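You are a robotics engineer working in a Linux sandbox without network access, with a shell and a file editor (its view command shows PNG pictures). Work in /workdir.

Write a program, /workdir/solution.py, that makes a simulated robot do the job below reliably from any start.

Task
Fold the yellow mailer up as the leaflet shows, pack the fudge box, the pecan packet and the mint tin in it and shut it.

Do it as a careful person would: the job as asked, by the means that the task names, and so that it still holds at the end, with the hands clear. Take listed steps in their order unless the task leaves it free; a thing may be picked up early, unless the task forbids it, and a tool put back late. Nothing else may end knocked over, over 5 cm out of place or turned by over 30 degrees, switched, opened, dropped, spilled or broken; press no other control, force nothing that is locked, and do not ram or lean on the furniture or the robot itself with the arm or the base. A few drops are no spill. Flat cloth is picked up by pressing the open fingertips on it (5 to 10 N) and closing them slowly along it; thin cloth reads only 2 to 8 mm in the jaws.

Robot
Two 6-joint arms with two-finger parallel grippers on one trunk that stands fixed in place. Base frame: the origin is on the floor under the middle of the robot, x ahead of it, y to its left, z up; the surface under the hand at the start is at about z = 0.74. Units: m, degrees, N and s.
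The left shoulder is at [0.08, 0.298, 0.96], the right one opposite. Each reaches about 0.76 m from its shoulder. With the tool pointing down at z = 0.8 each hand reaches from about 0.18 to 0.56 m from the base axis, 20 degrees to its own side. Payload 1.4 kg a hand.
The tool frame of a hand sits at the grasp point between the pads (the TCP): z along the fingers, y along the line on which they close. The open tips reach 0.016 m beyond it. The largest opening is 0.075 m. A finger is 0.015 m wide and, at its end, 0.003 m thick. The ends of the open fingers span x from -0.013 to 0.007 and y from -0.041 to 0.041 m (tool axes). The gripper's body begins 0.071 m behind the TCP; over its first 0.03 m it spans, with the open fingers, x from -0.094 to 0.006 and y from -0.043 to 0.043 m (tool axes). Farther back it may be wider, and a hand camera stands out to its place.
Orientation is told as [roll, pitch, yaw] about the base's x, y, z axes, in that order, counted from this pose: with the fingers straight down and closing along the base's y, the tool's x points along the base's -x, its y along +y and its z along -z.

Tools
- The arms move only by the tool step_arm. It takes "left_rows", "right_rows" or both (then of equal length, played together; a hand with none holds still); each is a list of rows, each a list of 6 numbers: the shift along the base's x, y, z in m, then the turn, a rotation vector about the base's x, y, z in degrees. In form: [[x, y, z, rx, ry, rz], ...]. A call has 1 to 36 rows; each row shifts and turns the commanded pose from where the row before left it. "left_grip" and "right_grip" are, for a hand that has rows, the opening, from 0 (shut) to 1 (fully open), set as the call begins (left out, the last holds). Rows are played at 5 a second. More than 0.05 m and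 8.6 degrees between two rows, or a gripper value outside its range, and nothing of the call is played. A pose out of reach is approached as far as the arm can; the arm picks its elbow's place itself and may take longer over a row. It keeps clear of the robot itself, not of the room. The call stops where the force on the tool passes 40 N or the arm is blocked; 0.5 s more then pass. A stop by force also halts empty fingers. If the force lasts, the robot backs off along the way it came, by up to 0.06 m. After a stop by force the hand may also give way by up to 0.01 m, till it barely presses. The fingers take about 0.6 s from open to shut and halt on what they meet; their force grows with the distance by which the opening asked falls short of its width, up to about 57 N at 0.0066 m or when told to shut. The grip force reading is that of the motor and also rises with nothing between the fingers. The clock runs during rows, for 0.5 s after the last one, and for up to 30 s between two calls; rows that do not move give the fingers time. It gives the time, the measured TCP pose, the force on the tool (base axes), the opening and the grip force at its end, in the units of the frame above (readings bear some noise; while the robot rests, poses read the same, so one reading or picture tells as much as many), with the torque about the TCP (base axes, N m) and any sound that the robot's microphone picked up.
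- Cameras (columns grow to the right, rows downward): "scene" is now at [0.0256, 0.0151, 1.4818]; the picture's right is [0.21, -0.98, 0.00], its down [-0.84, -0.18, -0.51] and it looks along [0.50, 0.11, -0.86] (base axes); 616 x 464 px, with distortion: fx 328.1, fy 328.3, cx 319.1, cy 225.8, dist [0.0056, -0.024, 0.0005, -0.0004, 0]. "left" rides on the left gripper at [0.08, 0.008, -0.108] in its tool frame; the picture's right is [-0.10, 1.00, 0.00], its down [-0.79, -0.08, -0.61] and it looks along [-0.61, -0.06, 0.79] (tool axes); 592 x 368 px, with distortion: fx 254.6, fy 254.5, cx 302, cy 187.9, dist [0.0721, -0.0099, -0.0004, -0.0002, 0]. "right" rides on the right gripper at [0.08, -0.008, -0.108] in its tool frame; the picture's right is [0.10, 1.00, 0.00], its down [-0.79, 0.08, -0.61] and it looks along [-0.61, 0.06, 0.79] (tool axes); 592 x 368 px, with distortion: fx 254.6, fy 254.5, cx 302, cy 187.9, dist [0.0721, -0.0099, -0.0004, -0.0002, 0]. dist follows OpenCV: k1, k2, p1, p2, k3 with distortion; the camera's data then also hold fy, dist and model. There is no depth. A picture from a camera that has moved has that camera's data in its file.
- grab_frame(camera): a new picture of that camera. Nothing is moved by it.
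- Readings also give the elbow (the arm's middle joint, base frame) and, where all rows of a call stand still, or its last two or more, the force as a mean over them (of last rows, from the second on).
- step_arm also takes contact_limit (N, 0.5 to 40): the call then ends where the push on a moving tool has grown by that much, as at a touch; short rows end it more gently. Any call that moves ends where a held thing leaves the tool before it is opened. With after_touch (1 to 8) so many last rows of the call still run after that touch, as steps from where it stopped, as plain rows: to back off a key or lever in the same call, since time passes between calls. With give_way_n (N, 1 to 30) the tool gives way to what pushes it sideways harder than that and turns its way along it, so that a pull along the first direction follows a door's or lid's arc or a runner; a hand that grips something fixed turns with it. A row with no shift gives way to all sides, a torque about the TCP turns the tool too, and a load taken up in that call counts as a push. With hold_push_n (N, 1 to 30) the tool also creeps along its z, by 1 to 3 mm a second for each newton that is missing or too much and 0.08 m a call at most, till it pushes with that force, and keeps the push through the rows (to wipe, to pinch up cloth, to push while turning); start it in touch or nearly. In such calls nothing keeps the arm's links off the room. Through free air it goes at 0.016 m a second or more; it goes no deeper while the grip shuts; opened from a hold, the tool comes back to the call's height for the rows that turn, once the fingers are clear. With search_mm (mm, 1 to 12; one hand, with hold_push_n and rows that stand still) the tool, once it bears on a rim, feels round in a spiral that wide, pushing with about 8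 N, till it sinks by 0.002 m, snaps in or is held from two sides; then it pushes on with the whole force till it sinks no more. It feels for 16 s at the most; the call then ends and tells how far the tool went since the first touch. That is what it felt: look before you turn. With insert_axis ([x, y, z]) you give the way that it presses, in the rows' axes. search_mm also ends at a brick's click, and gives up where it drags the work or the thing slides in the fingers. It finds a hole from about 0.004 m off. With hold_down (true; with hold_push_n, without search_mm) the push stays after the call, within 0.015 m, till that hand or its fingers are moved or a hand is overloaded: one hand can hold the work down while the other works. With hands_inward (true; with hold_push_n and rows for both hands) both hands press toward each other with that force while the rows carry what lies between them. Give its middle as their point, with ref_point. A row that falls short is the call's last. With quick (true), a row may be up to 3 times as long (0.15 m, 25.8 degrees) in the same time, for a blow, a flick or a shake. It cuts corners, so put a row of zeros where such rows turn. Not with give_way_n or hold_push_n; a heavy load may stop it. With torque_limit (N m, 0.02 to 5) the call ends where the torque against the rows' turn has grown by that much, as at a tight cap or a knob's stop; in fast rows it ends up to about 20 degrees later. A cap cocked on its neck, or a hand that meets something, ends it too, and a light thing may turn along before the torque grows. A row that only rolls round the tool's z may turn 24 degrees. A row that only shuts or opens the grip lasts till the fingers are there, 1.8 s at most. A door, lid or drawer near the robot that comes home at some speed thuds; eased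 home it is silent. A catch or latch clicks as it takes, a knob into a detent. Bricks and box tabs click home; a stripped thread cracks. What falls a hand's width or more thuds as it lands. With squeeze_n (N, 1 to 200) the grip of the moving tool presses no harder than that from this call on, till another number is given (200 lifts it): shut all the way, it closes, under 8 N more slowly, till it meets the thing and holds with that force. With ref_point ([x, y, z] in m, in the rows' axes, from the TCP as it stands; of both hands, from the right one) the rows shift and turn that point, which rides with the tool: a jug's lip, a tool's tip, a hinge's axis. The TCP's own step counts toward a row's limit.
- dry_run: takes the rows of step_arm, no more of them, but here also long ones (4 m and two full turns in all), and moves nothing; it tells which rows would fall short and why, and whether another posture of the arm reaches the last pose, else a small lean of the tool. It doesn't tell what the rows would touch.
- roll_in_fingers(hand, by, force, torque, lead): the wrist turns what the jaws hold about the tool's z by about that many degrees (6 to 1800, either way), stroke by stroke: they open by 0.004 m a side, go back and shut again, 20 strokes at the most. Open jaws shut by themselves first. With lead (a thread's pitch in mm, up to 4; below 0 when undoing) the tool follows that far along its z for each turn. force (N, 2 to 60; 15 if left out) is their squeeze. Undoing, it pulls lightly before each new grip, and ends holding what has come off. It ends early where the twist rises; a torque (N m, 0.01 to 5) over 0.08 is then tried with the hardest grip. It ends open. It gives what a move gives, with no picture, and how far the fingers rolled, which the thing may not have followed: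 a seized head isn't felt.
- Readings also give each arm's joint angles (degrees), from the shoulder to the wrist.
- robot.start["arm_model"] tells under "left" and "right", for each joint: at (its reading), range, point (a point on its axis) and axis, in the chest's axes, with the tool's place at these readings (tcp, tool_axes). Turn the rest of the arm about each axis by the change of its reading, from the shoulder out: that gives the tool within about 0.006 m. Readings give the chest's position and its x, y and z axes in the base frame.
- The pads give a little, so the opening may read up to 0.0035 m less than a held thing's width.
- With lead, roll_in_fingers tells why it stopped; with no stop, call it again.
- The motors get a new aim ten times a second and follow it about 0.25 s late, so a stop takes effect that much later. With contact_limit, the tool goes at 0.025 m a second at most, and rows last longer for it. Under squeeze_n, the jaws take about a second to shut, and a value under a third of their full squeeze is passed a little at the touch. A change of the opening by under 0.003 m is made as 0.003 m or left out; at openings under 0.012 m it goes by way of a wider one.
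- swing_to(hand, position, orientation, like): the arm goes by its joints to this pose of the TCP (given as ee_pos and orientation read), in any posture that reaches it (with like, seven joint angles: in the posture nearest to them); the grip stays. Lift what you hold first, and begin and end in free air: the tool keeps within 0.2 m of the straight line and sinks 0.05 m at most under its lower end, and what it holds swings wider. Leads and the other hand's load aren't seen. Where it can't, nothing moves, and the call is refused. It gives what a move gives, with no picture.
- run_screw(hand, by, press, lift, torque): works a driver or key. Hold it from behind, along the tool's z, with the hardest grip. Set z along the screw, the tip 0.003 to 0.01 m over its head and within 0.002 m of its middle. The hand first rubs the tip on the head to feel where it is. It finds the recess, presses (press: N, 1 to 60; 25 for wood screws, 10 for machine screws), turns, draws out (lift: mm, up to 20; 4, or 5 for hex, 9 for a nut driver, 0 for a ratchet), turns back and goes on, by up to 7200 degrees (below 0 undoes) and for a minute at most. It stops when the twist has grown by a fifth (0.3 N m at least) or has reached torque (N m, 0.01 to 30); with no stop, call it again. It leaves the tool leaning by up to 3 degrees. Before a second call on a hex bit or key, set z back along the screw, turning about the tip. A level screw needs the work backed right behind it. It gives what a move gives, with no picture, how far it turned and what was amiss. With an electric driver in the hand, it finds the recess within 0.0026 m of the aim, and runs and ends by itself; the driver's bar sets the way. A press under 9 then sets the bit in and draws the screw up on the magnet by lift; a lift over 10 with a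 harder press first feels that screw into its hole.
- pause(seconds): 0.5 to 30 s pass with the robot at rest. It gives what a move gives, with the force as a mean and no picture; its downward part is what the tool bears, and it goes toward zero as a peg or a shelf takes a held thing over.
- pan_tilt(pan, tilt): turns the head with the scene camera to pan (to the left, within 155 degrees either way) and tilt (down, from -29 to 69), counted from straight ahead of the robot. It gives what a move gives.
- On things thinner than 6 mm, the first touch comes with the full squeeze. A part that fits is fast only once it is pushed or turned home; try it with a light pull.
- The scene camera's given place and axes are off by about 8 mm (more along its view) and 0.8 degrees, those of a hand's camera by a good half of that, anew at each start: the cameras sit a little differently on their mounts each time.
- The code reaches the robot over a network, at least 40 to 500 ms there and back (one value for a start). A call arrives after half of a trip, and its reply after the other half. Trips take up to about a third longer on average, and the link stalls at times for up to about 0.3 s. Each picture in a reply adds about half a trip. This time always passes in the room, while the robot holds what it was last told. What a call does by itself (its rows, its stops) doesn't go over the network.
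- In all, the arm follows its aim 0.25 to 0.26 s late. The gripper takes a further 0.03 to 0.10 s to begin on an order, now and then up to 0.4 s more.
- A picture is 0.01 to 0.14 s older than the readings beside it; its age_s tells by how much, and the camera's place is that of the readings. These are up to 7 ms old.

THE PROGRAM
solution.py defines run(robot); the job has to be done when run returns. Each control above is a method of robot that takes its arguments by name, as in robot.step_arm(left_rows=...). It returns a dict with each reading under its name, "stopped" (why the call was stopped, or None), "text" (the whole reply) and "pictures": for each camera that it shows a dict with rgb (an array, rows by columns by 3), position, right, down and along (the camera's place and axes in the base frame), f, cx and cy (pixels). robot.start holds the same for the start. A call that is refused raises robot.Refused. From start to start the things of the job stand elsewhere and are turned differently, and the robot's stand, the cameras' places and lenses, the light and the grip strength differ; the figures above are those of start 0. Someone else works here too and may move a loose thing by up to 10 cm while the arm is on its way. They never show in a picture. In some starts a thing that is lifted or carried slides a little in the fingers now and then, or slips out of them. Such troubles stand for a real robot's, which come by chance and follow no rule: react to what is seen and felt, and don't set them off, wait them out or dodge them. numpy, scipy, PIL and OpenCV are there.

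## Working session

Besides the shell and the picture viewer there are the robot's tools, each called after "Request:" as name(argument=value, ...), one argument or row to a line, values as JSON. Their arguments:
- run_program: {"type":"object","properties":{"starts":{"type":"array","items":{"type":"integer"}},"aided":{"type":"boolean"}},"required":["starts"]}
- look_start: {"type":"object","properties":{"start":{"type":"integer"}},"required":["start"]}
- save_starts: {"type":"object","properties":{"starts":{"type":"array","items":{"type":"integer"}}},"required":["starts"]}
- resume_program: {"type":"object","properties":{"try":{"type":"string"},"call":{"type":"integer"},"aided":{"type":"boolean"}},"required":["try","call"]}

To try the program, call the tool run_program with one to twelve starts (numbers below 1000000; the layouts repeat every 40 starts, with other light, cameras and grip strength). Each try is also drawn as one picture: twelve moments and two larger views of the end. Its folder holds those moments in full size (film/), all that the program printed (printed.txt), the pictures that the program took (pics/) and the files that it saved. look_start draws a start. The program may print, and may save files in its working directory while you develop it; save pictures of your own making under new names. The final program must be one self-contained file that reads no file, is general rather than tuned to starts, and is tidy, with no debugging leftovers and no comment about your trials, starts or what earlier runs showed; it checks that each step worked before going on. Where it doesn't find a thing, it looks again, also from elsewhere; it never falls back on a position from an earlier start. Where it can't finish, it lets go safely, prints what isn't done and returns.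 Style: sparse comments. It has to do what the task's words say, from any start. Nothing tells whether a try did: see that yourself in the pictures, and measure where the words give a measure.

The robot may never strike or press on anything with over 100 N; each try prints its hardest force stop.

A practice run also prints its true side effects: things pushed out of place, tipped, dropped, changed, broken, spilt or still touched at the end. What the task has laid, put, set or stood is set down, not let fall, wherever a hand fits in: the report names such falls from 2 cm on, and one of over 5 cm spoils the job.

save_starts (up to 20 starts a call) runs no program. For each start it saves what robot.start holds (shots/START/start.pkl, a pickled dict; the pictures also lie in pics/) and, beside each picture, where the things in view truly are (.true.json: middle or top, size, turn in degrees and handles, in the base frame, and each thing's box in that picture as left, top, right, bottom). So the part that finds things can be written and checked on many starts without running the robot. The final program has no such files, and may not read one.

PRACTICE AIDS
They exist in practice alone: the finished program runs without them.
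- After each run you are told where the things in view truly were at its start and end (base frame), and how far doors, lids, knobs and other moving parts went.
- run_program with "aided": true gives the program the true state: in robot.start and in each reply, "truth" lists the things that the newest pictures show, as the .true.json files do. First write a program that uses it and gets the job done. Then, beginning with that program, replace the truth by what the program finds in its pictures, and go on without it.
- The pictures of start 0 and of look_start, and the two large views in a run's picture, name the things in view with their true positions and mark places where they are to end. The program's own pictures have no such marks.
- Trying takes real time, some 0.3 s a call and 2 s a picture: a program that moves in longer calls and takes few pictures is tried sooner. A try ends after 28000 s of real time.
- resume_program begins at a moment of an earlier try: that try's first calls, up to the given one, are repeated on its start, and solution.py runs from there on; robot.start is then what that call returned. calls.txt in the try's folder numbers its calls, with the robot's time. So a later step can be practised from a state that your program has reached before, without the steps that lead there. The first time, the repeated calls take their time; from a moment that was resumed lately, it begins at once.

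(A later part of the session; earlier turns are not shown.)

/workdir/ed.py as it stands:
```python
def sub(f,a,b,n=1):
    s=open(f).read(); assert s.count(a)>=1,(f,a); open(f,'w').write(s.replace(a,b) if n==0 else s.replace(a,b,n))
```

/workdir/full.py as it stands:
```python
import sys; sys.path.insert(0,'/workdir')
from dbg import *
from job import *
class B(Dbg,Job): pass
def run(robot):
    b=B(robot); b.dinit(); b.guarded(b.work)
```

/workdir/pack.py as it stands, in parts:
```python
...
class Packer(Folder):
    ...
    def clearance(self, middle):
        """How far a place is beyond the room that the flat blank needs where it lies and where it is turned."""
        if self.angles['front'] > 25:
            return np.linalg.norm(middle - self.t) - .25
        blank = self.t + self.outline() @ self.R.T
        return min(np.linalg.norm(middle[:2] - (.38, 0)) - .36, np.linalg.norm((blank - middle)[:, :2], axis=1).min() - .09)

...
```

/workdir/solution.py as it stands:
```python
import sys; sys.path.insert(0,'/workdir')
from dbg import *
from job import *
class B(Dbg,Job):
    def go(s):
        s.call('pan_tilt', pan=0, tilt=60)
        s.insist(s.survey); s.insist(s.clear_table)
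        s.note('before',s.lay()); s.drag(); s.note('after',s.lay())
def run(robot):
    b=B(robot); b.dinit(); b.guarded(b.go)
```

Request:
run_program(
  starts=[39,25,24,19],
  aided=true,
)

```text
start 39: the program ran to its end; ended at 210 s after 104 calls; force stops 0; side effects: none; picture: runs/117_start39/film.png
truly, at the start (base frame, m): yellow mailer middle [0.47, 0.007, 0.741], turned 86.0 degrees; fudge box middle [0.301, 0.305, 0.749], turned 177.0 degrees; yellow mailer inside top [0.466, 0.008, 0.743], turned 86.0 degrees; pecan packet middle [0.19, 0.206, 0.748], turned 65.0 degrees; mint tin middle [0.257, -0.201, 0.748], turned 100.0 degrees; yellow mailer right back ear middle [0.393, 0.126, 0.741], turned to 0.0 degrees (shut 90.0, open 0.0); yellow mailer right lid wing middle [0.306, 0.124, 0.741], turned to 0.0 degrees (shut 90.0, open 0.0); yellow mailer right wall top middle [0.481, 0.169, 0.741], turned to 0.0 degrees (shut 90.0, open 0.0); yellow mailer right inner wall middle [0.483, 0.204, 0.741], turned to 0.0 degrees (shut 90.0, open 0.0); yellow mailer right outer wall middle [0.478, 0.133, 0.741], turned to -0.0 degrees (shut 90.0, open 0.0); yellow mailer left lid wing middle [0.292, -0.087, 0.741], turned to 0.0 degrees (shut 90.0, open 0.0); yellow mailer lid middle [0.299, 0.019, 0.741], turned to -0.0 degrees (shut 90.0, open 0.0); yellow mailer back wall middle [0.384, 0.013, 0.741], turned to -0.0 degrees (shut 90.0, open 0.0); yellow mailer tuck flap middle [0.218, 0.024, 0.741], turned to -0.0 degrees (shut 90.0, open 0.0); yellow mailer left back ear middle [0.378, -0.101, 0.741], turned to 0.0 degrees (shut 90.0, open 0.0); yellow mailer right front ear middle [0.562, 0.115, 0.741], turned to -0.0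 degrees (shut 90.0, open 0.0)
truly, at the end (base frame, m): yellow mailer middle [0.443, -0.001, 0.741], turned 84.0 degrees; fudge box middle [0.279, 0.413, 0.749], turned 134.0 degrees; yellow mailer inside top [0.439, -0.001, 0.743], turned 84.0 degrees; pecan packet middle [0.379, 0.371, 0.748], turned -21.0 degrees; mint tin middle [0.329, -0.385, 0.748], turned -136.0 degrees; yellow mailer left inner wall middle [0.421, -0.197, 0.742], turned to -0.0 degrees (shut 90.0, open 0.0); yellow mailer right lid wing middle [0.284, 0.123, 0.742], turned to 0.1 degrees (shut 90.0, open 0.0); yellow mailer right inner wall middle [0.464, 0.194, 0.742], turned to 0.0 degrees (shut 90.0, open 0.0); yellow mailer left wall top middle [0.425, -0.162, 0.742], turned to -0.0 degrees (shut 90.0, open 0.0); yellow mailer right back ear middle [0.371, 0.121, 0.742], turned to 0.1 degrees (shut 90.0, open 0.0); yellow mailer right wall top middle [0.46, 0.159, 0.742], turned to 0.0 degrees (shut 90.0, open 0.0)
truly, parts that move: yellow mailer right back ear turns from 90 (shut) to 0 (open) degrees: 0 at the start, 0 to 0.1 on the way, 0.1 at the end; yellow mailer right lid wing turns from 90 (shut) to 0 (open) degrees: 0 at the start, 0 to 0.1 on the way, 0.1 at the end; yellow mailer right wall top turns from 90 (shut) to 0 (open) degrees: 0 at the start, 0 to 0 on the way, 0 at the end; yellow mailer right inner wall turns from 90 (shut) to 0 (open) degrees: 0 at the start, 0 to 0 on the way, 0 at the end; yellow mailer right outer wall turns from 90 (shut) to 0 (open) degrees: -0 at the start, -0 to 0.2 on the way, 0 at the end; yellow mailer left lid wing turns from 90 (shut) to 0 (open) degrees: 0 at the start, 0 to 0 on the way, 0 at the end; yellow mailer lid turns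 from 90 (shut) to 0 (open) degrees: -0 at the start, -0 to -0 on the way, -0 at the end; yellow mailer back wall turns from 90 (shut) to 0 (open) degrees: -0 at the start, -0 to -0 on the way, 0 at the end
DIGEST
[104] 209s END 08:17:27 08:20:06 | M[0.443, -0.001, 0.741] y84 t0

start 25: the program ran to its end; ended at 120 s after 68 calls; force stops 0; side effects: none; picture: runs/117_start25/film.png
truly, at the start (base frame, m): yellow mailer middle [0.452, -0.044, 0.741], turned -116.0 degrees; fudge box middle [0.579, 0.346, 0.749], turned 100.0 degrees; yellow mailer inside top [0.455, -0.046, 0.743], turned -116.0 degrees; pecan packet middle [0.707, 0.111, 0.748], turned -92.0 degrees; mint tin middle [0.705, -0.29, 0.748], turned 50.0 degrees; yellow mailer right inner wall middle [0.364, -0.221, 0.741], turned to 0.0 degrees (shut 90.0, open 0.0); yellow mailer right wall top middle [0.38, -0.189, 0.741], turned to 0.0 degrees (shut 90.0, open 0.0); yellow mailer right outer wall middle [0.396, -0.157, 0.741], turned to -0.0 degrees (shut 90.0, open 0.0); yellow peg middle [0.435, 0.88, 0.748], turned 8.0 degrees; yellow mailer right back ear middle [0.477, -0.184, 0.741], turned to 0.0 degrees (shut 90.0, open 0.0); yellow mailer right front ear middle [0.325, -0.108, 0.741], turned to -0.0 degrees (shut 90.0, open 0.0)
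truly, at the end (base frame, m): yellow mailer middle [0.451, -0.039, 0.741], turned -117.0 degrees; fudge box middle [0.579, 0.346, 0.749], turned 100.0 degrees; yellow mailer inside top [0.454, -0.041, 0.743], turned -117.0 degrees; pecan packet middle [0.707, 0.111, 0.748], turned -92.0 degrees; mint tin middle [0.515, -0.367, 0.748], turned 17.0 degrees; yellow mailer right inner wall middle [0.362, -0.215, 0.742], turned to 0.0 degrees (shut 90.0, open 0.0); yellow mailer right wall top middle [0.378, -0.184, 0.742], turned to 0.0 degrees (shut 90.0, open 0.0); yellow mailer right outer wall middle [0.394, -0.152, 0.742], turned to 0.1 degrees (shut 90.0, open 0.0)
truly, parts that move: yellow mailer right inner wall turns from 90 (shut) to 0 (open) degrees: 0 at the start, 0 to 0 on the way, 0 at the end; yellow mailer right wall top turns from 90 (shut) to 0 (open) degrees: 0 at the start, 0 to 0 on the way, 0 at the end; yellow mailer right outer wall turns from 90 (shut) to 0 (open) degrees: -0 at the start, -0 to 0.1 on the way, 0.1 at the end; yellow mailer right back ear turns from 90 (shut) to 0 (open) degrees: 0 at the start, 0 to 0 on the way, 0 at the end; yellow mailer right front ear turns from 90 (shut) to 0 (open) degrees: -0 at the start, -0 to -0 on the way, 0 at the end; yellow mailer front wall turns from 90 (shut) to 0 (open) degrees: 0 at the start, 0 to 0.1 on the way, 0.1 at the end; yellow mailer left front ear turns from 90 (shut) to 0 (open) degrees: -0 at the start, -0 to -0 on the way, 0 at the end; yellow mailer left outer wall turns from 90 (shut) to 0 (open) degrees: -0 at the start, -0 to 0.2 on the way, 0.2 at the end
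DIGEST
[68] 120s END 08:17:27 08:19:02 | M[0.451, -0.039, 0.741] y-117 t0

start 24: the program ran to its end; ended at 175 s after 100 calls; force stops 0; side effects: none; picture: runs/117_start24/film.png
truly, at the start (base frame, m): yellow mailer middle [0.348, -0.051, 0.741], turned -104.0 degrees; fudge box middle [0.468, 0.293, 0.749], turned 37.0 degrees; yellow mailer inside top [0.352, -0.052, 0.743], turned -104.0 degrees; pecan packet middle [0.61, 0.172, 0.748], turned 67.0 degrees; mint tin middle [0.417, -0.289, 0.748], turned -164.0 degrees; yellow mailer left front ear middle [0.292, 0.08, 0.741], turned to -0.0 degrees (shut 90.0, open 0.0); yellow mailer left outer wall middle [0.378, 0.071, 0.741], turned to -0.0 degrees (shut 90.0, open 0.0); yellow mailer left wall top middle [0.386, 0.106, 0.741], turned to 0.0 degrees (shut 90.0, open 0.0); yellow mailer left inner wall middle [0.395, 0.141, 0.741], turned to 0.0 degrees (shut 90.0, open 0.0); yellow mailer right outer wall middle [0.319, -0.173, 0.741], turned to -0.0 degrees (shut 90.0, open 0.0); yellow mailer front wall middle [0.264, -0.031, 0.741], turned to 0.0 degrees (shut 90.0, open 0.0); yellow mailer right front ear middle [0.239, -0.142, 0.741], turned to -0.0 degrees (shut 90.0, open 0.0); yellow mailer right wall top middle [0.31, -0.208, 0.741], turned to 0.0 degrees (shut 90.0, open 0.0); yellow mailer left back ear middle [0.458, 0.04, 0.741], turned to 0.0 degrees (shut 90.0, open 0.0); yellow mailer right inner wall middle [0.302, -0.243, 0.741], turned to 0.0 degrees (shut 90.0, open 0.0); yellow mailer right back ear middle [0.404, -0.182, 0.741], turned to 0.0 degrees (shut 90.0, open 0.0)
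truly, at the end (base frame, m): yellow mailer middle [0.374, -0.031, 0.741], turned -105.0 degrees; fudge box middle [0.399, 0.378, 0.749], turned -20.0 degrees; yellow mailer inside top [0.378, -0.032, 0.743], turned -105.0 degrees; pecan packet middle [0.524, 0.396, 0.748], turned 160.0 degrees; mint tin middle [0.419, -0.383, 0.748], turned -161.0 degrees; yellow mailer right inner wall middle [0.325, -0.222, 0.742], turned to 0.0 degrees (shut 90.0, open 0.0); yellow mailer right wall top middle [0.333, -0.188, 0.742], turned to 0.0 degrees (shut 90.0, open 0.0); yellow mailer right outer wall middle [0.342, -0.153, 0.742], turned to 0.1 degrees (shut 90.0, open 0.0); yellow mailer right front ear middle [0.263, -0.12, 0.742], turned to 0.0 degrees (shut 90.0, open 0.0); yellow mailer left inner wall middle [0.423, 0.16, 0.742], turned to -0.0 degrees (shut 90.0, open 0.0); yellow mailer right back ear middle [0.428, -0.163, 0.742], turned to 0.0 degrees (shut 90.0, open 0.0); yellow mailer left front ear middle [0.32, 0.1, 0.742], turned to 0.0 degrees (shut 90.0, open 0.0)
truly, parts that move: yellow mailer left front ear turns from 90 (shut) to 0 (open) degrees: -0 at the start, -0 to -0 on the way, 0 at the end; yellow mailer left outer wall turns from 90 (shut) to 0 (open) degrees: -0 at the start, -0 to 0.1 on the way, 0.1 at the end; yellow mailer left wall top turns from 90 (shut) to 0 (open) degrees: 0 at the start, 0 to 0 on the way, -0 at the end; yellow mailer left inner wall turns from 90 (shut) to 0 (open) degrees: 0 at the start, 0 to 0 on the way, -0 at the end; yellow mailer right outer wall turns from 90 (shut) to 0 (open) degrees: -0 at the start, -0 to 0.1 on the way, 0.1 at the end; yellow mailer front wall turns from 90 (shut) to 0 (open)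 degrees: 0 at the start, 0 to 0.1 on the way, 0.1 at the end; yellow mailer right front ear turns from 90 (shut) to 0 (open) degrees: -0 at the start, -0 to -0 on the way, 0 at the end; yellow mailer right wall top turns from 90 (shut) to 0 (open) degrees: 0 at the start, 0 to 0 on the way, 0 at the end
DIGEST
[100] 174s END 08:17:27 08:19:45 | M[0.374, -0.031, 0.741] y-105 t0

start 19: the program ran to its end; ended at 131 s after 80 calls; force stops 0; side effects: none; picture: runs/117_start19/film.png
truly, at the start (base frame, m): yellow mailer middle [0.54, -0.058, 0.741], turned 119.0 degrees; fudge box middle [0.407, 0.368, 0.749], turned 127.0 degrees; yellow mailer inside top [0.536, -0.06, 0.743], turned 119.0 degrees; pecan packet middle [0.342, 0.258, 0.748], turned 10.0 degrees; mint tin middle [0.399, -0.381, 0.748], turned 41.0 degrees; yellow mailer lid middle [0.389, -0.14, 0.741], turned to -0.0 degrees (shut 90.0, open 0.0); yellow mailer tuck flap middle [0.318, -0.179, 0.741], turned to -0.0 degrees (shut 90.0, open 0.0); yellow mailer left lid wing middle [0.44, -0.233, 0.741], turned to 0.0 degrees (shut 90.0, open 0.0); yellow mailer right lid wing middle [0.339, -0.047, 0.741], turned to 0.0 degrees (shut 90.0, open 0.0); yellow mailer back wall middle [0.464, -0.1, 0.741], turned to -0.0 degrees (shut 90.0, open 0.0); yellow mailer left back ear middle [0.52, -0.199, 0.741], turned to 0.0 degrees (shut 90.0, open 0.0); yellow mailer right back ear middle [0.411, 0.001, 0.741], turned to 0.0 degrees (shut 90.0, open 0.0); yellow mailer left outer wall middle [0.6, -0.169, 0.741], turned to -0.0 degrees (shut 90.0, open 0.0); yellow mailer right outer wall middle [0.48, 0.052, 0.741], turned to -0.0 degrees (shut 90.0, open 0.0);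 yellow mailer left wall top middle [0.617, -0.2, 0.741], turned to 0.0 degrees (shut 90.0, open 0.0); yellow mailer right wall top middle [0.462, 0.084, 0.741], turned to 0.0 degrees (shut 90.0, open 0.0)
truly, at the end (base frame, m): yellow mailer middle [0.42, -0.01, 0.741], turned 126.0 degrees; fudge box middle [0.407, 0.368, 0.749], turned 127.0 degrees; yellow mailer inside top [0.417, -0.012, 0.743], turned 126.0 degrees; pecan packet middle [0.303, 0.403, 0.748], turned -45.0 degrees; mint tin middle [0.399, -0.381, 0.748], turned 41.0 degrees; yellow mailer left lid wing middle [0.342, -0.196, 0.742], turned to -0.0 degrees (shut 90.0, open 0.0); yellow mailer tuck flap middle [0.215, -0.157, 0.742], turned to 0.0 degrees (shut 90.0, open 0.0); yellow mailer right inner wall middle [0.306, 0.15, 0.742], turned to -0.0 degrees (shut 90.0, open 0.0); yellow mailer lid middle [0.281, -0.11, 0.742], turned to 0.0 degrees (shut 90.0, open 0.0); yellow mailer left back ear middle [0.417, -0.152, 0.742], turned to 0.0 degrees (shut 90.0, open 0.0); yellow mailer right wall top middle [0.326, 0.121, 0.742], turned to -0.0 degrees (shut 90.0, open 0.0)
truly, parts that move: yellow mailer lid turns from 90 (shut) to 0 (open) degrees: -0 at the start, -0 to -0 on the way, 0 at the end; yellow mailer tuck flap turns from 90 (shut) to 0 (open) degrees: -0 at the start, -0 to -0 on the way, 0 at the end; yellow mailer left lid wing turns from 90 (shut) to 0 (open) degrees: 0 at the start, 0 to 0 on the way, -0 at the end; yellow mailer right lid wing turns from 90 (shut) to 0 (open) degrees: 0 at the start, 0 to 0 on the way, 0 at the end; yellow mailer back wall turns from 90 (shut) to 0 (open) degrees: -0 at the start, -0 to -0 on the way, -0 at the end; yellow mailer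 left back ear turns from 90 (shut) to 0 (open) degrees: 0 at the start, 0 to 0 on the way, 0 at the end; yellow mailer right back ear turns from 90 (shut) to 0 (open) degrees: 0 at the start, 0 to 0 on the way, 0 at the end; yellow mailer left outer wall turns from 90 (shut) to 0 (open) degrees: -0 at the start, -0 to 0.1 on the way, 0.1 at the end
DIGEST
[49] 79s TROUBLE clear_table stopped in row 1 (left hand): the held thing left the tool; the commanded pose is now the measured one park>play | M[0.54, -0.058, 0.741] y11
[80] 131s END 08:17:27 08:19:13 | M[0.42, -0.01, 0.741] y126 t0
```

```bash
cd /workdir && python3 - <<'E'
from ed import sub
sub('pack.py','''        """How far a place is beyond the room that the flat blank needs where it lies and where it is turned."""''','''        """How far a place is to the side of the room that the mailer needs where it lies and where it is turned."""''')
sub('pack.py','''.min() - .09)''','''.min() - .09, abs(middle[1]) - .24)''')
E
cp full.py solution.py; OMP_NUM_THREADS=1 SEEDS='[None]' python3 fake.py 25 | cut -c1-330
```

```text
25 None 878s cpu12 475 [  0.45  -0.04 -26.  ]; rake pecan packet[-0.08  0.07  0.  ]; rake pecan packet[-0.08  0.07  0.  ]; park peca [0.46 0.38]; rake mint tin[-0.11  0.    0.  ]; park mint [ 0.54 -0.36]; lead f; lead f; lead b; rake fudge box[-0.08 -0.07  0.  ]; park fudg [0.52 0.28]
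```

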